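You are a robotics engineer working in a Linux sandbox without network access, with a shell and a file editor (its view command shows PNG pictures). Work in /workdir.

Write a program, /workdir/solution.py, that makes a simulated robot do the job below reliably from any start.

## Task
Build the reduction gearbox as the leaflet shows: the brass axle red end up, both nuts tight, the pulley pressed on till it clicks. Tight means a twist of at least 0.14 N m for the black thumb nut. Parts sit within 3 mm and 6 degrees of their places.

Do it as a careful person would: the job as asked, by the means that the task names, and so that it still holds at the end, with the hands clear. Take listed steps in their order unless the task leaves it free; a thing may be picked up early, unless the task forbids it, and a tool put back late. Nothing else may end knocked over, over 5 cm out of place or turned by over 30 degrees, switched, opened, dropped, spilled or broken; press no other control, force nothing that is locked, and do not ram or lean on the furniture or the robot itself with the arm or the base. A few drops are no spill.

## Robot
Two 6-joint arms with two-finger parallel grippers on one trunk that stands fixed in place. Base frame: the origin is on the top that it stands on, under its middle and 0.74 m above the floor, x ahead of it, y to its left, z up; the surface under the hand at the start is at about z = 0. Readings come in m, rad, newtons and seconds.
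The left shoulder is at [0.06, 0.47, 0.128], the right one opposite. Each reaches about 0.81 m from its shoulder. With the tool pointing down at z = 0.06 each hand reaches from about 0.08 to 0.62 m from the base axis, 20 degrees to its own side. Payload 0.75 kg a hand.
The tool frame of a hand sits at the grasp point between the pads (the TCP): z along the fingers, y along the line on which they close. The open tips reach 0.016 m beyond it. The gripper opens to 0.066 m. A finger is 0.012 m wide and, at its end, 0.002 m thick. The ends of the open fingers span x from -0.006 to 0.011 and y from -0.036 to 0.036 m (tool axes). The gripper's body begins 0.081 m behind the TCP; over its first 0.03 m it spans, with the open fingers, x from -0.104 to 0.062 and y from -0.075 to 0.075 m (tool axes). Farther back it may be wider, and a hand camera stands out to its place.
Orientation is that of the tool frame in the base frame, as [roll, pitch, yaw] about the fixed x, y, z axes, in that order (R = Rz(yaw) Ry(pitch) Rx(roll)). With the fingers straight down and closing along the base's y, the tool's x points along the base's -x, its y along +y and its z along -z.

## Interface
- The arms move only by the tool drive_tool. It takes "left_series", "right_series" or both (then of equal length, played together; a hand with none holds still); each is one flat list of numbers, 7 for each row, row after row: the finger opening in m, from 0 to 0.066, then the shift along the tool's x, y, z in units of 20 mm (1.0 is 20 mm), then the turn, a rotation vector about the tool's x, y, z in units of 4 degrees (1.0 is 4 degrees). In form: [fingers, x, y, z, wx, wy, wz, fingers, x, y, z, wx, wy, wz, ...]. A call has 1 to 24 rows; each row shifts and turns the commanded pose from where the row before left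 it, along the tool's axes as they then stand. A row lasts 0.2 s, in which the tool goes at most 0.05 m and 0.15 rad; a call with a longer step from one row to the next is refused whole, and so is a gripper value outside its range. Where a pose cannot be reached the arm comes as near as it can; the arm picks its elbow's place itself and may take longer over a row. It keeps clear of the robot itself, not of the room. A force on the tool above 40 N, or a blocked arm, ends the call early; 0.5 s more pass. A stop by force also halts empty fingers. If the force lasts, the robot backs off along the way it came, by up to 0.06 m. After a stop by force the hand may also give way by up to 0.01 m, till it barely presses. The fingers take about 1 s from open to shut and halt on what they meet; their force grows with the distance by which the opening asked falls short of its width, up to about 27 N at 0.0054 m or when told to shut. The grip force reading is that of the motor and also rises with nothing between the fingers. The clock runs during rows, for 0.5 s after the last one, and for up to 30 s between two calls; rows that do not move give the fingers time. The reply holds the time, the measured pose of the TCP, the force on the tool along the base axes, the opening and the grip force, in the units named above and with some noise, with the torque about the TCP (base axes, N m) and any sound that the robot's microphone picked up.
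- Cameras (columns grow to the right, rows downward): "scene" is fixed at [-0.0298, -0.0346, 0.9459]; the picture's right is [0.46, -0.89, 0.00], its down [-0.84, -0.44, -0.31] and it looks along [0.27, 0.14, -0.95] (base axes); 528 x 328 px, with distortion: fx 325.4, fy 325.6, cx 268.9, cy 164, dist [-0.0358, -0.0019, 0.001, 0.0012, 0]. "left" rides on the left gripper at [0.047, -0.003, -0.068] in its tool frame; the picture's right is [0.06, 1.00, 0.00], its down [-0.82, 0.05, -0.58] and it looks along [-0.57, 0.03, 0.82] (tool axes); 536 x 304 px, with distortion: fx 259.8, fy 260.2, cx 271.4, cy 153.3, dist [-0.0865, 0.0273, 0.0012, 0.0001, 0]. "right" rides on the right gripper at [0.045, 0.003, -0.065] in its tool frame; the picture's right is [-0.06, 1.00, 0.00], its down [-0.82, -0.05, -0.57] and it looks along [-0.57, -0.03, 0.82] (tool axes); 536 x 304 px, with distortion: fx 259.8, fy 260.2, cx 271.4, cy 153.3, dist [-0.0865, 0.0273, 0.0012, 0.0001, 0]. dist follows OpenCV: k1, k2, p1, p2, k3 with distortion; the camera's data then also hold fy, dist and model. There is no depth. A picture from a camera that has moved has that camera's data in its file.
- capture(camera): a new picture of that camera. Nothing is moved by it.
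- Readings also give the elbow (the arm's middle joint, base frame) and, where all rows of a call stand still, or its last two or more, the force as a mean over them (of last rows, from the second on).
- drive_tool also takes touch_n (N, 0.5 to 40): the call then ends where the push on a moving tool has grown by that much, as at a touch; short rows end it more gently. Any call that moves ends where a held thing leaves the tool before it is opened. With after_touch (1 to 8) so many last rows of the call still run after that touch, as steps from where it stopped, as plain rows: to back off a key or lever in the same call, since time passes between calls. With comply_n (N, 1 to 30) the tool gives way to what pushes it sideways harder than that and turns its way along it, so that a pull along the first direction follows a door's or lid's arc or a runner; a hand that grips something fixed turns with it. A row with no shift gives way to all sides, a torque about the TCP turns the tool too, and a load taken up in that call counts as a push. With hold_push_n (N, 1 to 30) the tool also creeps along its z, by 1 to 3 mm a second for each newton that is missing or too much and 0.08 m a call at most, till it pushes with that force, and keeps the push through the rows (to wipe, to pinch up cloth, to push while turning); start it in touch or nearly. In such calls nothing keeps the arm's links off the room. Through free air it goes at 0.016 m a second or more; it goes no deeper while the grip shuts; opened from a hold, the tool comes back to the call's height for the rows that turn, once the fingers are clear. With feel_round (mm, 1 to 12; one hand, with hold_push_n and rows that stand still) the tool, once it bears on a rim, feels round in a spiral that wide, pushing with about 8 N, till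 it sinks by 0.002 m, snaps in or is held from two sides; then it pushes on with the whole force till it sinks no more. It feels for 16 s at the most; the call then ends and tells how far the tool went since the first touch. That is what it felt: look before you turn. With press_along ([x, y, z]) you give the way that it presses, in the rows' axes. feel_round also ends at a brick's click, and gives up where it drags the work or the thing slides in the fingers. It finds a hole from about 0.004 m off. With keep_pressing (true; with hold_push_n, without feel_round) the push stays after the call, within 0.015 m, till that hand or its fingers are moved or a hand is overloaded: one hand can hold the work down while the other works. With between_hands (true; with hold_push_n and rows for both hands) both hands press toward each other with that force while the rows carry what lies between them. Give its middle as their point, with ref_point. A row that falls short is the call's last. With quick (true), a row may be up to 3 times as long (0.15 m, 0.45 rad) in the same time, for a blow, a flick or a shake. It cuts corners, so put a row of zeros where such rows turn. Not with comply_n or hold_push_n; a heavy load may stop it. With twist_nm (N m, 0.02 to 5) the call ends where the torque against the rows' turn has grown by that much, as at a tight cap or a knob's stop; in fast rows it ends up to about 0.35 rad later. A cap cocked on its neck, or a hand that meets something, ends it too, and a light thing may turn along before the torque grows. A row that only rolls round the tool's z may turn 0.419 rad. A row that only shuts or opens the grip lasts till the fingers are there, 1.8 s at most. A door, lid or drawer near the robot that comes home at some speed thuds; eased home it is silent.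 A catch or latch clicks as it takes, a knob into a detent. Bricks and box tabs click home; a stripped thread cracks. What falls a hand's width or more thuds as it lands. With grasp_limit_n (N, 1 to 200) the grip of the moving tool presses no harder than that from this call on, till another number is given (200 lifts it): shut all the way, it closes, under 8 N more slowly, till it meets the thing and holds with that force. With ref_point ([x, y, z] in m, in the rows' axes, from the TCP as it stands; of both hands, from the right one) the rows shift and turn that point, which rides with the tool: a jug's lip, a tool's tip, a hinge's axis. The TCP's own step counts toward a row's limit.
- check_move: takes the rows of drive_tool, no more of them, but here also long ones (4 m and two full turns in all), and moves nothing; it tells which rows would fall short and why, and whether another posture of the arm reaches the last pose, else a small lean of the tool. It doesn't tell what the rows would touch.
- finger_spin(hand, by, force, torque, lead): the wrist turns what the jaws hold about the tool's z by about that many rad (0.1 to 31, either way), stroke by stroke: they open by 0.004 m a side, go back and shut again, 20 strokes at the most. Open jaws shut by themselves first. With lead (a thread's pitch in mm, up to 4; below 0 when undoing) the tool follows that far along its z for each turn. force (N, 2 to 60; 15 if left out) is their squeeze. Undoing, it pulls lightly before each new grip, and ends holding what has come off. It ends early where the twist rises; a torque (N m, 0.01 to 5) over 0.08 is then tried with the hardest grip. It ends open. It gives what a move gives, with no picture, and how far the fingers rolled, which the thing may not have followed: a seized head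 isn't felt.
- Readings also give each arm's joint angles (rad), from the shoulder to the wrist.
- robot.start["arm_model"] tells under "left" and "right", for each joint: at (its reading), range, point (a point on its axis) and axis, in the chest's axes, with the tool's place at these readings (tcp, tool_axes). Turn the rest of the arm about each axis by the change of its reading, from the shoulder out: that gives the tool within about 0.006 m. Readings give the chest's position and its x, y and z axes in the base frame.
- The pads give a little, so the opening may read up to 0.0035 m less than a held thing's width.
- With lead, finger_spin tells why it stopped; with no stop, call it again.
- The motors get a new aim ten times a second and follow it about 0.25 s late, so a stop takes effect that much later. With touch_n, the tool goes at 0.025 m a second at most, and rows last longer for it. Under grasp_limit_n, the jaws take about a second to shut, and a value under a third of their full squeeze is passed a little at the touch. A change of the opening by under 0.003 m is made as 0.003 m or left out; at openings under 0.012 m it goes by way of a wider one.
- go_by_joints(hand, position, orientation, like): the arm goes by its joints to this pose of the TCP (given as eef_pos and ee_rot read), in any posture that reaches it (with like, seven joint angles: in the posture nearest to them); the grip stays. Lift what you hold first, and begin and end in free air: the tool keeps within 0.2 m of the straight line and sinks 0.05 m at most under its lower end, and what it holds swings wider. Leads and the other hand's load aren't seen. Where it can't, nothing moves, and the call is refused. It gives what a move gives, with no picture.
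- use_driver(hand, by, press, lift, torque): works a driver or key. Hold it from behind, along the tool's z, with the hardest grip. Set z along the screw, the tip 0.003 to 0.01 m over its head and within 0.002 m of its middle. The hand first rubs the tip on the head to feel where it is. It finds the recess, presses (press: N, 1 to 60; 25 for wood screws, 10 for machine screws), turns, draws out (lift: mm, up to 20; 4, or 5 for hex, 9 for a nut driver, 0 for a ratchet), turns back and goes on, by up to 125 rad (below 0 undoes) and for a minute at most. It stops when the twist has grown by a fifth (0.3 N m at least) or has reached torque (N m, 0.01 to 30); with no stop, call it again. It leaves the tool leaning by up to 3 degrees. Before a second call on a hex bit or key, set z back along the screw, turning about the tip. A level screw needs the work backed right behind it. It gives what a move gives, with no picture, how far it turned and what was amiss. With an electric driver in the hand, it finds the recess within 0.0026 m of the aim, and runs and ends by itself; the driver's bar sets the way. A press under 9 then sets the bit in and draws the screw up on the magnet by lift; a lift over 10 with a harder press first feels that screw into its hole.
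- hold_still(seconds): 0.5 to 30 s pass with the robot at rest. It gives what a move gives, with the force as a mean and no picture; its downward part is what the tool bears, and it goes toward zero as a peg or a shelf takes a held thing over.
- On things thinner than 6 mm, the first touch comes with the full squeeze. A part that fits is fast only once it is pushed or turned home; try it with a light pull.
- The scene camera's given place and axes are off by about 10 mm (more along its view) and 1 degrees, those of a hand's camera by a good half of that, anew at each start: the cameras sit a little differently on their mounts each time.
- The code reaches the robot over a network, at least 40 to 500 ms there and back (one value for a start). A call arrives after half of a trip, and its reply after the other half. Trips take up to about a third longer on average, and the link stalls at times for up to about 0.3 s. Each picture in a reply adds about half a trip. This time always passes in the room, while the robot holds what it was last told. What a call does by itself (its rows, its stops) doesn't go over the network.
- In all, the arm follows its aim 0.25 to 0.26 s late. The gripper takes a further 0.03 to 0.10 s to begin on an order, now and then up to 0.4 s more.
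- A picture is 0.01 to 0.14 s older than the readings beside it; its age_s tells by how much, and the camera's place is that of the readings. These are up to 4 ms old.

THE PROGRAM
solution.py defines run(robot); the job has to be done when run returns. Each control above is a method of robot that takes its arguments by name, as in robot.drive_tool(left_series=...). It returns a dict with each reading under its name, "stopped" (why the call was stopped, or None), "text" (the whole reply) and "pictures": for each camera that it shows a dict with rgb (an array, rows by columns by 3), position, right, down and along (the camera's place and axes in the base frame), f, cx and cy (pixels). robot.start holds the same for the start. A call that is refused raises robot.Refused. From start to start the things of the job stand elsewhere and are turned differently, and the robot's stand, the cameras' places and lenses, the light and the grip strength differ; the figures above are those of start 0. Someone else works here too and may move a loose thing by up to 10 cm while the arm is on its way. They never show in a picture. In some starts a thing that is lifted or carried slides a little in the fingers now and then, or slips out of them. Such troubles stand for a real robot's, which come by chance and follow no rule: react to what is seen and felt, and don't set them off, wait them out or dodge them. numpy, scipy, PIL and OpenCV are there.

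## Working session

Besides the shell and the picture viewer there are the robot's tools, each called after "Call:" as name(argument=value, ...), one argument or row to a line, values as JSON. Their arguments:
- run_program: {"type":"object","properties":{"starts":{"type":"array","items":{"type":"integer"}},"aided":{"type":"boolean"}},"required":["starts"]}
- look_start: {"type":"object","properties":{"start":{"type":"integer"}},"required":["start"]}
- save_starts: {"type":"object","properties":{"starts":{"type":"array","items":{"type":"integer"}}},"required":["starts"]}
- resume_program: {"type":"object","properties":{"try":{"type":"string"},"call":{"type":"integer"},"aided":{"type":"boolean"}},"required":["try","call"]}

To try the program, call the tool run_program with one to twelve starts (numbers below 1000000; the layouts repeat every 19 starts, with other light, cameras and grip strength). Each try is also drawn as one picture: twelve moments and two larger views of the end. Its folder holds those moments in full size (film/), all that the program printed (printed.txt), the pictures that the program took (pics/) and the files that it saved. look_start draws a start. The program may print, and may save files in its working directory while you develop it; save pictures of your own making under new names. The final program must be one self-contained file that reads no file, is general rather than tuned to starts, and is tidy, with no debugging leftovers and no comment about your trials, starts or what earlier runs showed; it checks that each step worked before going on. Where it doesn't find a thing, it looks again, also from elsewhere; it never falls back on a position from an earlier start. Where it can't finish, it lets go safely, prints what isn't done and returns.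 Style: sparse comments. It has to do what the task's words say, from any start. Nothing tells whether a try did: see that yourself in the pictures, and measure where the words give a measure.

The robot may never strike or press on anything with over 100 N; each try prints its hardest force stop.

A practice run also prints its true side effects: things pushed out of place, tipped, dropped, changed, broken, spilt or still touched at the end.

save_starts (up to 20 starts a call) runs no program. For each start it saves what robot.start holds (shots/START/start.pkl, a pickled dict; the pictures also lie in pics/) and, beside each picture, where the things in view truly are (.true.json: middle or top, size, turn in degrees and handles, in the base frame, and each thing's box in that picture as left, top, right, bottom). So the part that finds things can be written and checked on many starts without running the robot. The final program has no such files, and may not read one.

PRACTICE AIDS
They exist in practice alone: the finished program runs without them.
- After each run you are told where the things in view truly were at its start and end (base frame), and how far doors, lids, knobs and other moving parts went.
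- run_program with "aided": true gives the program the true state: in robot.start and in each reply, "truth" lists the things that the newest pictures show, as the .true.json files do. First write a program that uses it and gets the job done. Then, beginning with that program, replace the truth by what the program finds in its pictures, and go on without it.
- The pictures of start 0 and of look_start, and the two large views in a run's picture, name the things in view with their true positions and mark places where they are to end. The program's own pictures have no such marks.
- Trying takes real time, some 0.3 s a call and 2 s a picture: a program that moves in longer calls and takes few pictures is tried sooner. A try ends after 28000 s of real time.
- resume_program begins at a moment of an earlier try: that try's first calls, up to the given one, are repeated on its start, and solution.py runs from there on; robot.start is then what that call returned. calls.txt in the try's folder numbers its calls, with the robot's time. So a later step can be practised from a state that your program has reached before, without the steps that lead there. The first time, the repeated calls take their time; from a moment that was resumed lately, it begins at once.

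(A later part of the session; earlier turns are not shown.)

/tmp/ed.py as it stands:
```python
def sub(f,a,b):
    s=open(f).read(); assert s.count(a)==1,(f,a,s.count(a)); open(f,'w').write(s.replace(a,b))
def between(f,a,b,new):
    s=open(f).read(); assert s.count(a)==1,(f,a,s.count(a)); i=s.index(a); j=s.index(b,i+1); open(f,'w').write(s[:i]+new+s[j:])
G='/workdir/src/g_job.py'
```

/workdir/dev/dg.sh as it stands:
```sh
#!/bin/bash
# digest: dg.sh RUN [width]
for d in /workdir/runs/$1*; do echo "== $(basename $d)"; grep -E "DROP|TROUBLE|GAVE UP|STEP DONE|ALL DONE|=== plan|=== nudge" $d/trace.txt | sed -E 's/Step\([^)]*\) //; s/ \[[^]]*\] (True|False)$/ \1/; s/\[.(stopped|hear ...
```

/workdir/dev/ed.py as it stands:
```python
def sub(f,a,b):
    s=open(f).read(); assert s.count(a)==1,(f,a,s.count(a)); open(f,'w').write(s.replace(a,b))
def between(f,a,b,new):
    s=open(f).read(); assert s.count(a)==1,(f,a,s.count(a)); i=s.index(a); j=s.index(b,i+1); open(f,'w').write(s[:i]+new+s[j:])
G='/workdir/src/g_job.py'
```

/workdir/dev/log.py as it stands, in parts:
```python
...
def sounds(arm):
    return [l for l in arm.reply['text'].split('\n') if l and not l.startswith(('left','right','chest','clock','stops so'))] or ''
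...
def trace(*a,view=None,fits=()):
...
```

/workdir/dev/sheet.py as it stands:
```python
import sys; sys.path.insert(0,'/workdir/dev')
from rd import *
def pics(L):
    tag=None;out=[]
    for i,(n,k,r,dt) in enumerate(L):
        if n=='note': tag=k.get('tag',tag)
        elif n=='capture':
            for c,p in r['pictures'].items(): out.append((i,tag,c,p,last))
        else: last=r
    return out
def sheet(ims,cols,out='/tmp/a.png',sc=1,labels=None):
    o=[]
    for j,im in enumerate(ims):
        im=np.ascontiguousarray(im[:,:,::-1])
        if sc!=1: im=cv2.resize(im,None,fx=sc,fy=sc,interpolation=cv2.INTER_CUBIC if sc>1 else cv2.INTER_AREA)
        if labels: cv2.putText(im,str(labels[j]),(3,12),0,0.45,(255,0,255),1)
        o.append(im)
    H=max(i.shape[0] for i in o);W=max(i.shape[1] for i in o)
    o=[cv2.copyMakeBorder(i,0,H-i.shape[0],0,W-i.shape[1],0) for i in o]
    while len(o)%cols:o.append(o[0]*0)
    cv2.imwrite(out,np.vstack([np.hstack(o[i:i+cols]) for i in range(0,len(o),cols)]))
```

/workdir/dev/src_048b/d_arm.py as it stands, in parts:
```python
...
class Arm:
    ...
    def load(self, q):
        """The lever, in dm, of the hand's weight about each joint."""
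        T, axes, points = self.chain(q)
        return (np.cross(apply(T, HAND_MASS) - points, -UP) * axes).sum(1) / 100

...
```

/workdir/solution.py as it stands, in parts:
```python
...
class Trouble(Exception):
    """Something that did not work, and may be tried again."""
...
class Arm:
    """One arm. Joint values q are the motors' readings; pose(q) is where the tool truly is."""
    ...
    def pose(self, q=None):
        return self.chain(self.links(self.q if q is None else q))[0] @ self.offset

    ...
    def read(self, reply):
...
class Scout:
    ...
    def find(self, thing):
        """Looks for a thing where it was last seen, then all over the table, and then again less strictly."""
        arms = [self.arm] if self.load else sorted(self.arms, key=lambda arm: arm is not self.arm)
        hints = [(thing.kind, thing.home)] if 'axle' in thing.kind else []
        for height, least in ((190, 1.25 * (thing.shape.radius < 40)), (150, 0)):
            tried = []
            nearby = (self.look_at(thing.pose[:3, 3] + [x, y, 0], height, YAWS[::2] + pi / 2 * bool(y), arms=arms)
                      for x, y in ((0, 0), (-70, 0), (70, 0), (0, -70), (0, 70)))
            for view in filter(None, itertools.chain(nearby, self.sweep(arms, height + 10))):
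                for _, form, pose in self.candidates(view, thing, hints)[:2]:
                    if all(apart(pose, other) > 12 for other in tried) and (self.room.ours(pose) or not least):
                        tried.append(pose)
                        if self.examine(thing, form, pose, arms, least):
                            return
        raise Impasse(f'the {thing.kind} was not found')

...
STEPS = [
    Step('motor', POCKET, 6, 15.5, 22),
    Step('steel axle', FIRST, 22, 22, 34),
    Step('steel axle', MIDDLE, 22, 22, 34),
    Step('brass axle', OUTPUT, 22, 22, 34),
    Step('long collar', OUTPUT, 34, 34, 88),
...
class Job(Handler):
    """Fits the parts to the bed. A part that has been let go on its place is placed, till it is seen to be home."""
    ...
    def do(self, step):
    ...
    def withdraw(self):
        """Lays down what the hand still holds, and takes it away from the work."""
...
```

```bash
cd /workdir && dev/dg.sh 050 100 | grep -vE "STEP DONE|=== plan (long collar|short collar|white gear|yellow gear|green gear|thumb nut|pulley) " | cut -c1-90 | awk '/out of reach/{n++; if(n>1)next} /^==/{n=0} {print}'
```

```text
== 050_start11
[280] DROP long collar way [196.5  58.2  95.4] 
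[328] === plan lying long collar 1.30 left lean 35.00 True
[427] DROP short collar bed [272.5 126.8 100.8] 
[502] DROP white gear bed [316.8 150.1 102.5] 
[619] GAVE UP the white gear was not found
== 050_start12
[91] DROP motor bed [175.9 -10.6 108.2] 
[278] === plan lying motor 6.20 left lean 0.00 False
[299] TROUBLE the motor slid in the fingers 
[303] === plan lying motor 7.22 left lean 15.00 False
[325] === plan lying motor 1.43 left lean 35.00 True
[359] TROUBLE the motor is not where it was 
[700] DROP long collar bed [191.2  17.  105. ] 
[729] TROUBLE the long collar is out of reach 
   x2
[1045] === plan lying long collar 0.83 right lean 35.00 True
[1154] DROP short collar way [129.  229.4  40.1] 
[1301] GAVE UP the short collar was not found
== 050_start13
[88] TROUBLE the motor is not in the fingers 
[105] === plan lying motor 5.24 right lean 0.00 False
[128] === plan lying motor 0.39 right lean 35.00 True
[271] TROUBLE the part slipped out of the fingers 
[284] === plan lying steel axle 5.93 left lean 0.00 False
[306] === plan lying steel axle 0.99 right lean 35.00 True
[578] === plan bridge plate 2.89 left lean 16.00 False
[603] === plan bridge plate 0.46 left lean 8.00 False
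[659] DROP thumb nut way [150.1 -17.3  88.6] 
[676] TROUBLE the thumb nut is not where it was 
[814] DROP thumb nut bed [343.1  63.5 106. ] 
[950] DROP pulley way [ 276.9 -113.9   44.8] 
[967] TROUBLE the pulley is the wrong way round 
[971] === plan upturned pulley 2.17 right lean -40.00 False
[996] === plan lying pulley 5.28 right lean 0.00 False
[1018] === plan lying pulley 0.33 right lean 35.00 True
[1087] ALL DONE
== 050_start14
[92] DROP motor way [148.7  99.3  87.6] 
[114] TROUBLE the motor is out of reach 
   x12
[804] GAVE UP the motor was not found
== 050_start15
[294] DROP long collar way [266.4  91.5  76. ] 
[311] === plan lying long collar 0.47 left lean 35.00 True
[404] DROP short collar bed [284.3 -60.7 103.3] 
[538] DROP white gear way [314.7 -95.8 108.7] 
[634] DROP yellow gear bed [310.9 -39.5 104.8] 
[753] GAVE UP the yellow gear was not found
== 050_start17
[94] DROP motor bed [256.   62.5 101.6] 
[154] === plan lying motor 0.29 left lean 35.00 True
   x2
[381] TROUBLE the long collar is not where it was 
[415] DROP long collar bed [250.5  52.7 109.7] 
[498] DROP short collar bed [244.8   3.   95.4] 
[570] DROP white gear bed [153.5  30.2 100.9] 
[720] GAVE UP the white gear was not found
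== 050_start2
[116] TROUBLE the left hand fell short of its aim 
[220] TROUBLE the motor slid in the fingers 
[653] === plan bridge plate 3.03 right lean 16.00 False
[670] TROUBLE the part slipped out of the fingers 
[680] === plan bridge plate 3.62 left lean 16.00 False
[880] DROP thumb nut bed [241.7 -37.3 106.3] 
[932] TROUBLE the thumb nut is the wrong way round 
[936] === plan upturned thumb nut 1.78 right lean -40.00 False
[961] === plan lying thumb nut 5.63 right lean 0.00 False
[983] === plan lying thumb nut 0.47 left lean 35.00 True
[1134] DROP pulley way [ 229.  -101.3  108.4] 
[1210] ALL DONE
== 050_start4
[94] DROP motor way [222.1  20.7 111. ] 
[197] === plan lying motor 9.15 left lean 15.00 False
[222] === plan lying motor 1.59 left lean 35.00 True
[438] DROP long collar way [198.5  75.3  71.9] 
[451] === plan lying long collar 3.66 left lean 35.00 True
[532] DROP short collar way [266.8 -44.2  96.6] 
[608] DROP white gear bed [323.6 -34.6 105. ] 
[735] GAVE UP the white gear was not found
== 050_start7
[92] DROP motor bed [257.4  99.7 102.6] 
[137] === plan lying motor 0.79 left lean 35.00 True
[354] DROP long collar way [280.2  40.9 104.6] 
[378] TROUBLE the long collar is out of reach 
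   x3
[467] DROP short collar bed [316.6  44.7  99.6] 
[541] DROP white gear bed [249.4  68.4 102.7] 
[634] TROUBLE the white gear is not where it was 
[709] DROP yellow gear bed [255.7  61.1  95.7] 
[784] DROP green gear bed [270.5  58.  112.5] 
[800] === plan upturned green gear 2.53 left lean -35.00 False
[807] TROUBLE the green gear is not where it was 
[824] === plan upturned green gear 3.29 left lean -35.00 False
[833] TROUBLE the green gear is not where it was 
[850] === plan upturned green gear 3.38 left lean -40.00 False
[937] ALL DONE
== 050_start8
[546] === plan bridge plate 3.28 left lean 16.00 False
[566] DROP bridge plate bed [380.6 361.4 104.1] 
[576] TROUBLE the bridge plate is out of reach 
   x14
[707] GAVE UP the bridge plate could not be fitted
```

```bash
cd /workdir && cat dev/env.py | sed -n 60,120p; grep -l "slipped out" runs/0[3-5]*/trace.txt | wc -l; ls runs/0[3-5]*/trace.txt | wc -l
```

```text
    for t in T: t.true=t.pose.copy()
    S=sight_truth(V,T,36,0.6,('bed','bridge plate'));calibrate(S)
    S=sight_truth(V,T,12,0.55);calibrate(S)
    S=sight_truth(V,T,4,0.45);w=calibrate(S)
    for v in V.values(): v.prepare();v.wob=w.get(v,np.zeros(6))
    return L,arms,V,T,S
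def cached(r):
    import pickle
    c,T=pickle.load(open('/workdir/dev/cal.pkl','rb'))[r];L=load(r);R=FakeRobot(L[0][2]);arms={s:Arm(R,s) for s in c}
    for s,a in arms.items(): a.errors,a.offset,a.mount=c[s]
    return L,arms,views(L,arms),[Thing(*t) for t in T]
DEBUG=False
def trace(*a,**k):
    if DEBUG: print(*[round(x,2) if isinstance(x,float) else x for x in a])
def checkpoint(*a,**k): pass
def sample(*a): pass
def true_of(*a): pass
def sounds(*a): pass
import pickle as _pk
def loadjob(run,call=None):
    class _U(_pk.Unpickler):
        def persistent_load(s,p): return None if p[0] in('robot','view') else SHAPES[p[1]] if p[0]=='shape' else globals()[p[1]]
    fs=sorted(glob.glob(f'/workdir/runs/{run}/ck_{"*" if call is None else "%04d"%call}_*.pkl'))
    return _U(open(fs[0],'rb')).load()
def jobviews(run):
    job=loadjob(run);L=load(run.rstrip('/')+'/');return job,L,views(L,{a.side:a for a in job.arms})
def tr(L,i,kind):
    return [(np.array(t['centre'])*1000,t['foot_top_z'][0]*1000,t['tilt']) for t in L[i][2].get('truth') or [] if NAMES.get(t['name'],t['name'])==kind]
def restore_views(job,run):
    job.views=[]
    for d in _pk.load(open(f'/workdir/runs/{run}/views.pkl','rb')):
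        v=View.__new__(View); v.__dict__.update(d); v.rgb=cv2.imdecode(d['png'],1); v.arm=[a for a in job.arms if a.side==d['side']][0]; v.prepare(); job.views.append(v)
def after(run,call,count=999):
    """job at the last checkpoint up to call, and the views after it"""
    c=max(n for n in (int(os.path.basename(f)[3:7]) for f in glob.glob(f'/workdir/runs/{run}/ck_*.pkl')) if n<=call)
    job=loadjob(run,c); restore_views(job,run); L=load(run+'/'); arms={a.side:a for a in job.arms}; V={}
    off=int(open(f'/workdir/runs/{run}/solution.py').read().rsplit('RESUME=(',1)[1].split(',')[1].split(')')[0]) if "\nRESUME=(" in open(f'/workdir/runs/{run}/solution.py').read() else 0
    for i,tag,cam,p,last in pics(L):
        if cam in arms and i+off>c and len(V)<count: arms[cam].read(last); V[i+off]=View(p,arms[cam])
    for a in job.arms: a.robot=FakeRobot(None)
    return job,V
11
39
```

```bash
cd /workdir && cat dev/log.py; cat src/d_arm.py | sed -n 95,262p
```

```text
import pickle as _pk, time as _tm, os as _os
np.set_printoptions(suppress=True,linewidth=250,precision=1)
_LOG=[None,0]
def sounds(arm):
    return [l for l in arm.reply['text'].split('\n') if l and not l.startswith(('left','right','chest','clock','stops so'))] or ''
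_TFS=[]
def _TF():
    if not _LOG[0]: return None
    if not _TFS: _TFS.append(open('trace.txt','w'))
    return _TFS[0]
def trace(*a,view=None,fits=()):
    tag=f'[{_LOG[0].n}]' if _LOG[0] else ''
    print(tag,*[f'{x:.2f}' if isinstance(x,(float,np.floating)) else x for x in a],flush=True,file=_TF())
    if view is not None and _LOG[0]:
        im=cv2.resize(view.rgb,None,fx=2,fy=2,interpolation=cv2.INTER_CUBIC) if getattr(view,'im',None) is None else view.im
        for shape,pose,others in fits:
            e=view.outline(shape,pose,others)[0]
            for u in view.project(apply(inv(view.camera)@pose,e[:,:3])): cv2.circle(im,(int((u[0]+.5)*2),int((u[1]+.5)*2)),1,(255,0,255),-1)
        view.im=im; cv2.imwrite(f'v{_LOG[0].n:04d}.jpg',im[:,:,::-1])
class Logged:
    def __init__(self, robot):
        self._r=robot; self.start=robot.start; self.Refused=robot.Refused; self.last_truth=[]
        self._f=open('log.pkl','wb'); self.n=0; self.t0=_tm.time(); _LOG[0]=self
        self._put('start',{},robot.start,0)
    def _put(self,name,k,r,dt):
        q=dict(r)
        if q.get('pictures'):
            self.last_truth=q.get('truth') or []
            q['pictures']={c:dict(p,rgb=None,png=cv2.imencode('.png',p['rgb'])[1].tobytes()) for c,p in q['pictures'].items()}
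        _pk.dump((name,k,q,dt),self._f); self._f.flush()
    def __getattr__(self,name):
        def call(**k):
            if _tm.time()-self.t0>LIMIT: raise SystemExit('dev time limit')
            t=_tm.time(); r=getattr(self._r,name)(**k); self.n+=1
            self._put(name,k,r,_tm.time()-t); return r
        return call

_NAMES={'gearbox bed':'bed','pinion motor':'motor','short steel axle':'steel axle','long output axle':'brass axle','white nylon gear':'white gear','yellow nylon gear':'yellow gear','green nylon gear':'green gear','black thumb nut':'thumb nut','output pulley':'pulley'}
def true_of(kind,pose):
    c=[t for t in _LOG[0].last_truth if _NAMES.get(t['name'],t['name'])==kind]
    if not c: return None
    t=min(c,key=lambda t:norm(np.array(t['centre'][:2])*1000-pose[:2,3]))
    return f"{[round(1000*v) for v in t['centre'][:2]]} foot {t['foot_top_z'][0]*1000:.0f} tilt {t['tilt']}"
class _P(_pk.Pickler):
    def persistent_id(s,o):
        if isinstance(o,Logged): return ('robot',)
        if isinstance(o,type) and globals().get(o.__name__) is o and o.__module__==__name__: return ('cls',o.__name__)
        if isinstance(o,View): return ('view',[v is o for v in _JOB[0].views].index(True))
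        if isinstance(o,(Shape,Tipped)):
            for k,v in SHAPES.items():
                if v is o: return ('shape',k)
            for k,v in globals().items():
                if v is o: return ('cls',k)
class _U(_pk.Unpickler):
    def persistent_load(s,p): return None if p[0]=='view' else _LOG[0] if p[0]=='robot' else SHAPES[p[1]] if p[0]=='shape' else globals()[p[1]]
def sample(tag,view,kind,pose,others):
    with open('samples.pkl','ab') as f: _pk.dump((_LOG[0].n,tag,kind,pose,[(t.kind,t.pose) for t in others]),f)
def checkpoint(job,tag,**k):
    job.ck=dict(k,tag=tag); _JOB[0]=job
    if not _os.path.exists('views.pkl'):
        _pk.dump([dict(side=v.arm.side,png=cv2.imencode('.png',v.rgb)[1],**{n:getattr(v,n) for n in ('gap','q','focal','centre','lens','size')}) for v in job.views],open('views.pkl','wb'))
    with open(f'ck_{_LOG[0].n:04d}_{tag}.pkl','wb') as f: _P(f).dump(job)
_JOB=[None]
def restore_views(job,folder):
    job.views=[]
    for d in _pk.load(open(folder+'/views.pkl','rb')):
        v=View.__new__(View); v.__dict__.update(d); v.rgb=cv2.imdecode(d['png'],1); v.arm=[a for a in job.arms if a.side==d['side']][0]; v.prepare(); job.views.append(v)
LIMIT,RESUME=9000,None
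def run(robot):
    robot=Logged(robot)
    if RESUME:
        import glob
        robot.n=RESUME[1]
        job=_U(open(sorted(glob.glob(f'/workdir/runs/{RESUME[0]}/ck_{RESUME[1]:04d}_*.pkl'))[-1],'rb')).load()
        restore_views(job,f'/workdir/runs/{RESUME[0]}')
    else:
        job=Job(robot); job.survey()
    try: main(job)
    except (Trouble,Impasse) as e: trace('GAVE UP',e); job.withdraw()

def main(job):
    job.build(); job.withdraw(); trace('ALL DONE', job.arm.reply['clock'], _tm.time()-_LOG[0].t0)
    def rows(self, aims):
        series, last = [], self.chain(self.aim)[0]
        for aim in aims:
            T = self.chain(aim)[0]
            step = untwist(inv(last) @ T)
            series += [self.grip / 1000, *(step[:3] / 20), *(step[3:] / radians(4))]
            last = T
        return {self.side + '_series': [float(value) for value in series]}

    def send(self, aims, **options):
        """Plays a list of joint aims, one row each, and tells whether it got to the end."""
        for first in range(0, len(aims), 24):
            batch = aims[first:first + 24]
            self.read(self.robot.drive_tool(**self.rows(batch), **options))
            stopped, short = self.reply['stopped'] or '', 'out of reach' in self.reply['text']
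            self.aim = self.q.copy() if stopped or short else batch[-1]
            if 'left the tool' in stopped:
                raise Trouble('the part slipped out of the fingers')
            if short:
                raise Trouble(f'the {self.side} hand fell short of its aim')
            if stopped:
                return False
        return True

    def cramped(self, T):
        """Whether the hand is so near the robot's body that the robot may not take it there."""
        return norm(apply(T, [0, 0, -90]) - [*self.shoulder[:2], 100]) < 200 or norm(T[:2, 3]) < 125

    def admits(self, T, spare):
        """Asks the robot whether the hand can come down to T, with some room to spare."""
        body = min(self.shoulder[:2], np.zeros(2), key=lambda centre: norm(centre - T[:2, 3])) - T[:2, 3]
        T = shift(*body * spare / norm(body), 0) @ T
        start, end = (frame(M[:3, :3], (*M[:2, 3], 200)) for M in (self.pose(), T))
        path = [self.joints(start), *self.line(end, 40, self.joints(start))[::-6][::-1], self.joints(T)]
        return 'fall short' not in self.robot.check_move(**self.rows(path))['text']

    def squeeze(self, T):
        """The cost of a pose's nearness to the robot's body."""
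        for spare, cost in ((0, np.inf), (4, 4), (8, 1.5)):
            if self.cramped(T) and not self.admits(T, spare):
                return cost
        return 0

    def lead(self, q, way):
        """The aim that brings the joints to q against their sag and friction, when they come that way."""
        load = abs(self.load(q))
        sag = SAG + SAG_BY_LOAD * load + self.sag
        return q - sag + way * self.band * (FRICTION + FRICTION_BY_LOAD * load)

    def ways(self, path):
        """For each point of a joint path, the way that each joint last went; 0 for one that has stayed."""
        last, way = self.q, np.zeros(6)
        for q in path:
            moves = abs(q - last) > LEAST_MOVE
            way, last = np.where(moves, np.sign(q - last), way), np.where(moves, q, last)
            yield way

    def track(self, path, learn=True):
        """Follows a joint path. Each aim leads its joint by the friction, and at the end lets off."""
        ways = list(self.ways(path))
        aims = list(map(self.lead, path, ways))
        waits = 2 if len(path) > 1 and abs(path[-1] - path[-2]).max() > 0.02 else 1
        done = self.send(self.spaced(aims + aims[-1:] * waits + [self.lead(path[-1], 0)]))
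        if done and learn:
            miss = np.clip(self.q - path[-1], -0.008, 0.008) * abs(ways[-1])
            self.sag += 0.5 * miss
            self.band = np.clip(self.band - 0.15 * miss * ways[-1] / (FRICTION + 3 * FRICTION_BY_LOAD), 0.4, 2)
        return done

    def nudged(self, q, T, point):
        """Joint values near q that put a point of the tool where T has it, by the shoulder's pitch and the wrist."""
        q = q.copy()
        for _ in range(3):
            P = self.pose(q)
            miss = np.r_[apply(T, point) - apply(P, point), rotvec(T[:3, :3] @ P[:3, :3].T)[2]]
            q[FINE] += np.linalg.solve(self.jacobian(q, apply(P, point))[np.ix_([0, 1, 2, 5], FINE)], miss)
        return q

    def finely(self, T, point, tilt=1.):
        """Joint values for a small move. The base and the elbow stick and jerk, so they stay up to that tilt."""
        q = self.nudged(self.q, T, point)
        return q if norm(untwist(inv(T) @ self.pose(q))[3:]) < radians(tilt) else self.joints(T)

    def press(self, poses, point, force):
        """Leads the tool through poses that lie close together, while a point of it bears down with a force."""
        path = [self.finely(poses[0], point, 1.8)]
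        for T in poses[1:]:
            path.append(self.nudged(path[-1], T, point))
        give = -self.jacobian(path[0], apply(poses[0], point))[2] * force / STIFFNESS
        aims = [self.lead(q, np.r_[way[0], np.sign(give[1]), way[2:]]) + give for q, way in zip(path, self.ways(path))]
        return self.send(self.spaced(aims + aims[-1:] * 2))

    def ease(self):
        """Stops pressing, and stays."""
        self.send(self.spaced([self.lead(self.q, 0)]))

    def spaced(self, aims):
        out, last = [], self.aim
        for aim in aims:
            step = untwist(inv(self.chain(last)[0]) @ self.chain(aim)[0])
            n = int(max(norm(step[:3]) / 42, norm(step[3:]) / 0.135, abs(aim - last).max() / 0.2)) + 1
            out += [last + (aim - last) * (i + 1) / n for i in range(n)]
            last = aim
        return out

    def line(self, T, step, start=None, bow=0.):
        """Joint path on which the tool turns evenly and goes straight, or in a bow away from the robot."""
        q0, q1 = self.q if start is None else start, self.joints(T)
        A, B = self.chain(q0)[0], self.chain(q1)[0]
        spin = q1[5] - q0[5]
        n = int(max((norm(B[:3, 3] - A[:3, 3]) + bow) / step, abs(q1 - q0).max() / 0.13)) + 1
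        path = []
        for t in np.arange(1, n + 1) / n:
            z = A[:3, 2] * (1 - t) + B[:3, 2] * t
            z /= norm(z)
            y = np.cross(z, [1, 0, 0])
            y /= norm(y)
            place = A[:3, 3] * (1 - t) + B[:3, 3] * t + bow * sin(pi * t) * np.array([1, 0, 0.3])
            q = self.solve(frame(np.c_[np.cross(y, z), y, z], place))
            path.append(np.r_[q[:5], q0[5] + spin * t])
        return path

    def go(self, T, step=30., learn=True):
        return self.track(self.line(T, step), learn)

    def look(self):
        return View(self.robot.capture(camera=self.side)['pictures'][self.side], self)

    def polar(self, radius, inward, lean, height):
        yaw = -radians(inward) * np.sign(self.shoulder[1])
        place = self.shoulder[:2] + [radius * cos(yaw), radius * sin(yaw)]
        return frame(tool_down(yaw, radians(lean)), (*place, height))

    def fingers(self, gap, **options):
        self.grip = gap
        self.send([self.aim], **options)

    def roll(self, angle, pace=0.4, **options):
        """Turns the last joint alone, by pace in each row."""
        n = int(abs(angle) / pace) + 1
        return self.send([self.aim + np.eye(6)[5] * angle * (i + 1) / n for i in range(n)], **options)

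    def sync(self):
        """Gives the arm an absolute aim at the place where it stands."""
        aim = self.lead(self.q, 0)
        T = self.chain(aim)[0]
        with suppress(self.robot.Refused):
            self.read(self.robot.go_by_joints(
                hand=self.side, position=(T[:3, 3] / 1000).tolist(),
                orientation=Rotation.from_matrix(T[:3, :3]).as_euler('xyz').tolist(),
                like=np.insert(aim * self.signs, 2, 0).tolist()))
            self.aim = aim


FRICTION, FRICTION_BY_LOAD = np.array([[4, 2, 3.5, 2.5, 3, 4], [0, 2.6, 2, 0, 0, 0]]) / 1000
SAG, SAG_BY_LOAD = np.array([[0, -4, 0, 0, -1, 0], [0, 5, 3.5, 0, 0, 0]]) / 1000
LEAST_MOVE = np.array([1, 2.5, 1, 1, 1, 1]) / 1000
STIFFNESS = np.array([160, 320, 320, 70, 70, 70]) * 1000.
JOINT_WOBBLE = np.radians([0.07, 0.07, 0.07, 0.2, 0.15, 0.15])
OFFSET_PRIOR = spread_of(0.6, 0.6, 1.5, 0.25, 0.25, 0.25)
HAND_MASS = np.array([-10., 0., -110.])
ERROR_PRIOR = np.radians([0.7, 0.7, 0.7, 2.5, 2.5, 3., .1, .1, .5, .5, .2, .2])


def camera_pose(picture):
    U, _, V = np.linalg.svd(np.array([picture['right'], picture['down'], picture['along']]).T)
    return frame(U @ V, np.array(picture['position']) * 1000)
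```

```bash
cd /workdir && cat > /tmp/t7.py <<'EOF'
import glob,pickle,re,os,numpy as np
seen=set()
for f in sorted(glob.glob('/workdir/runs/0*/log.pkl')):
    d=os.path.dirname(f); L=[]
    with open(f,'rb') as fh:
        while True:
            try: n,k,q,dt=pickle.load(fh)
            except Exception: break
            q.pop('pictures',None); L.append((n,q))
    tot=0;t0=None;holds=0
    ev=[]
    for i,(n,q) in enumerate(L):
        st=(q.get('stopped') or '')
        if 'left the tool' in st:
            side='left' if abs(np.array(q['left_eef_pos'])-L[i-1][1].get('left_eef_pos',q['left_eef_pos'])).sum()>abs(np.array(q['right_eef_pos'])-L[i-1][1].get('right_eef_pos',q['right_eef_pos'])).sum() else 'right'
            j=i-1
            while j>0 and (side+'_grip_force' not in L[j][1] or L[j][1][side+'_grip_force']>12): j-=1
            p0=np.array(L[j+1][1][side+'_eef_pos']);p=np.array(q[side+'_eef_pos'])
            print(os.path.basename(d),i,'gap',L[j+1][1][side+'_finger_gap'],'calls',i-j-1,'t %.1f'%(q['clock']-L[j+1][1]['clock']),'dist %.0f'%(np.linalg.norm((p-p0)[:2])*1000),'rise %.0f'%((p-p0)[2]*1000),'clock %.0f'%q['clock'])
EOF
python3 /tmp/t7.py
```

```text
024_start6 86 gap 0.0205 calls 1 t 3.2 dist 14 rise 1 clock 873Traceback (most recent call last):
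  File "/tmp/t7.py", line 18, in <module>
    p0=np.array(L[j+1][1][side+'_eef_pos']);p=np.array(q[side+'_eef_pos'])
                ~~~~~~~~~^^^^^^^^^^^^^^^^^
KeyError: 'left_eef_pos'
```

```bash
cd /workdir && sed -i "s/q.pop('pictures',None); L.append((n,q))/q.pop('pictures',None); L.append((n,{**(L[-1][1] if L else {}),'stopped':None,**q}))/" /tmp/t7.py && python3 /tmp/t7.py
```

```text
024_start6 86 gap 0.0205 calls 1 t 3.2 dist 14 rise 1 clock 873
025_start0 151 gap 0.0047 calls 4 t 8.6 dist 372 rise 121 clock 270
025_start1 958 gap 0.0207 calls 4 t 6.1 dist 2 rise 63 clock 1352
025_start13 840 gap 0.0207 calls 4 t 6.2 dist 17 rise 63 clock 1083
025_start2 424 gap 0.0143 calls 6 t 10.6 dist 185 rise 124 clock 601
025_start9 300 gap 0.0048 calls 4 t 6.4 dist 52 rise 111 clock 478
028_start0 148 gap 0.0047 calls 4 t 6.8 dist 184 rise 111 clock 265
028_start9 434 gap 0.0146 calls 1 t 1.6 dist 1 rise 33 clock 684
028_start9 843 gap 0.0004 calls 0 t 0.0 dist 0 rise 0 clock 1412
031_start5 160 gap 0.0046 calls 3 t 4.9 dist 2 rise 107 clock 373
031_start5 294 gap 0.0042 calls 22 t 44.3 dist 250 rise 38 clock 612
033_start32 550 gap 0.0204 calls 3 t 2.9 dist 1 rise 33 clock 821
033_start32 696 gap 0.0207 calls 4 t 6.9 dist 51 rise 110 clock 1073
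035_start32 0 gap 0.0 calls 0 t 0.0 dist 0 rise 0 clock 821
035_start32 264 gap 0.0207 calls 4 t 6.8 dist 49 rise 112 clock 1284
041_start43 484 gap 0.0234 calls 1 t 1.7 dist 1 rise 35 clock 789
043_start52 145 gap 0.0047 calls 1 t 1.7 dist 1 rise 33 clock 259
044_start61 634 gap 0.0208 calls 3 t 3.9 dist 29 rise 32 clock 982
044_start62 433 gap 0.0145 calls 1 t 2.1 dist 1 rise 34 clock 675
044_start63 89 gap 0.0226 calls 1 t 1.9 dist 1 rise 34 clock 176
046_start67 180 gap 0.0046 calls 3 t 5.0 dist 3 rise 107 clock 327
046_start69 398 gap 0.0116 calls 3 t 4.1 dist 3 rise 95 clock 515
046_start70 488 gap 0.0234 calls 1 t 1.7 dist 2 rise 33 clock 833
046_start73 275 gap 0.0046 calls 3 t 4.6 dist 21 rise 33 clock 434
046_start74 184 gap 0.0046 calls 4 t 6.4 dist 107 rise 107 clock 322
046_start75 155 gap 0.0046 calls 3 t 4.1 dist 3 rise 99 clock 279
046_start76 185 gap 0.0046 calls 4 t 9.1 dist 387 rise 109 clock 330
048_start9 525 gap 0.0046 calls 4 t 6.2 dist 73 rise 108 clock 956
049_start1 430 gap 0.0043 calls 4 t 6.3 dist 104 rise 120 clock 785
050_start13 271 gap 0.0047 calls 4 t 6.0 dist 109 rise 107 clock 429
050_start2 670 gap 0.0234 calls 3 t 4.5 dist 2 rise 105 clock 787
```

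```bash
cd /workdir && for s in "12 91 300" "4 94 198" "14 92 120"; do set -- $s; echo == $1; awk -F'[][]' -v a=$2 -v b=$3 '$2>=a && $2<=b' runs/050_start$1/trace.txt | sed 's/np.float64//g; s/array//g; s/true None//' | cut -c1-160 | grep -vE 'hover|settled|motor \[\] $' | awk 'NR<=7{print; next} {a[NR]=$0} END{for(i=NR-5;i<=NR;i++) if(i>7) print a[i]}'; done
```

```text
== 12
[91] DROP motor bed [175.9 -10.6 108.2] ['heard: thud']
[97] search motor [((0.59), 'lying motor', ([209.,  95.,   0.]), -2.49), ((0.43), 'motor', ([194.,  80.,   0.]), -0.0), ((0.43), 'motor', ([486., 122.,   0.]), 
[100] search motor [((0.62), 'lying motor', ([210.,  95.,   0.]), -2.45), ((0.42), 'motor', ([ 378., -185.,    0.]), -0.0)] 
[104] search motor [((0.57), 'lying motor', ([210.,  96.,   0.]), -2.45)] 
[108] search motor [((0.47), 'lying motor', ([207.,  92.,   0.]), -2.44), ((0.45), 'lying motor', ([207.,  92.,   0.]), -2.44)] 
[119] search motor [((0.54), 'lying motor', ([208.,  95.,   0.]), -2.42), ((0.45), 'motor', ([485., 123.,   0.]), -0.01)] 
[131] search motor [((0.54), 'lying motor', ([ 229., -344.,    0.]), -0.04), ((0.43), 'motor', ([ 236., -342.,    0.]), -0.0)] 
[288] sees lying motor 0.57 0.96 [-0.  -0.4  0.3  0.  -0.4 -0.3] in tool [ 3.2 -0.7 21.5] 
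[289] shut 22.20 32.80 [ 0.   0.3 -0.2]
[291] held 22.20 0.76 0.81 moved [-0.8  0.1  2.9] up [0.2 0. ] est [210.4  94.6  31.1] 
[294] held 22.20 0.70 0.81 moved [ 0.1  0.  -0.3] up [0.2 0. ] est [211.1  95.2  14.3] 
[295] set down [211.5  93.5  -2.2] [ 0.6 -0.4 -0.8]
[299] TROUBLE the motor slid in the fingers 
== 4
[94] DROP motor way [222.1  20.7 111. ] ['heard: thud']
[100] search motor [((0.67), 'lying motor', ([220.,  17.,   0.]), -1.48), ((0.44), 'motor', ([467., 159.,   0.]), -0.0)] 
[103] search motor [((0.61), 'lying motor', ([220.,  18.,   0.]), -1.58)] 
[107] search motor [((0.59), 'lying motor', ([220.,  17.,   0.]), -1.62), ((0.54), 'lying motor', ([221.,  16.,   0.]), -1.62)] 
[111] search motor [((0.57), 'lying motor', ([221.,  17.,   0.]), -1.64), ((0.5), 'lying motor', ([221.,  17.,   0.]), -1.63), ((0.45), 'motor', ([221.,  14.,  
[127] search motor [((0.45), 'motor', ([466., 158.,   0.]), 0.0), ((0.43), 'lying motor', ([216.,  17.,   0.]), -1.27), ((0.42), 'motor', ([ 504., -145.,    0.]
[131] search motor [((0.65), 'lying motor', ([220.,  16.,   0.]), -1.67), ((0.43), 'motor', ([218.,  14.,   0.]), -0.0)] 
[176] search motor [((0.44), 'motor', ([ 361., -439.,    0.]), -0.1)] 
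[186] search motor [((0.55), 'lying motor', ([222.,  17.,   0.]), -1.6)] 
[189] search motor [((0.55), 'lying motor', ([220.,  17.,   0.]), -1.63)] 
[193] search motor [((0.56), 'lying motor', ([221.,  16.,   0.]), -1.62)] 
[197] search motor [((0.55), 'lying motor', ([220.,  18.,   0.]), -1.64)] 
[197] === plan Step(kind='motor', x=-55.0, seat=6, low=15.5, mouth=22) lying motor 9.15 left lean 15.00 [-1.2  0.4  1.7 -0.2  0.8  0.5] False
== 14
[92] DROP motor way [148.7  99.3  87.6] 
[107] search motor [((0.54), 'lying motor', ([186.,  52.,   0.]), -1.36), ((0.44), 'motor', ([464., 167.,   0.]), 0.0)] 
[110] search motor [((0.74), 'lying motor', ([183.,  51.,   0.]), -1.45)] 
[114] search motor [((0.68), 'lying motor', ([183.,  52.,   0.]), -1.45), ((0.66), 'lying motor', ([183.,  52.,   0.]), -1.45)] 
[114] TROUBLE the motor is out of reach 
[120] search motor [((0.6), 'lying motor', ([183.,  51.,   0.]), -1.54)] 
```

```bash
cd /workdir && python3 - <<'EOF'
exec(open('dev/ed.py').read())
sub(G,"        for height, least in ((190, 1.25 * (thing.shape.radius < 40)), (150, 0)):","        for height, least in ((190, 1.25 if hints else 1.1 * (thing.shape.radius < 40)), (150, 0)):")
EOF
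cat > dev/x_slip.py <<'EOF'

# opens the fingers some rows after a grasp, once per step
_S=dict(left=0,rows=None,open=None,rng=None)
_take=Job.take; _send=Arm.send; _rows=Arm.rows; _approach=Job.hover
def _take2(job,part,hold):
    _take(job,part,hold)
    if _S['left'] and _S['rows'] is None: _S['rows']=int(_S['rng'].integers(4,30)); _S['kind']=part.form; _S['job']=job
def _rows2(arm,aims):
    r=_rows(arm,aims)
    if _S['open'] is not None:
        s=r[arm.side+'_series']
        for k in range(_S['open'],len(aims)): s[7*k]=min(66,arm.gap+7)/1000
    return r
def _send2(arm,aims,**o):
    if _S['rows'] is not None and not _S['job'].load: _S['rows']=None
    if _S['rows'] is None or len(aims)<3: return _send(arm,aims,**o)
    if len(aims)<=_S['rows']: _S['rows']-=len(aims); return _send(arm,aims,**o)
    n=min(_S['rows'],21); _S['open']=n; _S['rows']=None; _S['left']-=1; g=min(66,arm.gap+7)
    try: _send(arm,(aims+aims[-1:]*3)[:n+2],**o)
    finally: _S['open']=None; arm.grip=g
    trace('DROP',_S['kind'],(arm.pose()@_S['job'].hold)[:3,3],sounds(arm))
    raise Trouble('forced slip')
def _hover2(job,*a): _S['rows']=None; return _approach(job,*a)
Job.take=_take2; Arm.send=_send2; Arm.rows=_rows2; Job.hover=_hover2
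def main(job):
    _S['rng']=np.random.default_rng(int(job.bed.pose[0,3]*1000))
    for step in STEPS[job.done:]:
        _S['left']=int(_S['rng'].random()<(0.35 if 'axle' in step.kind else 1))
        job.do(step); job.done+=1; trace('STEP DONE',step.kind)
    job.withdraw(); trace('ALL DONE')
EOF
cat src/*.py dev/log.py dev/x_slip.py > solution.py && python3 -m py_compile solution.py
```

```text
(no output)
```

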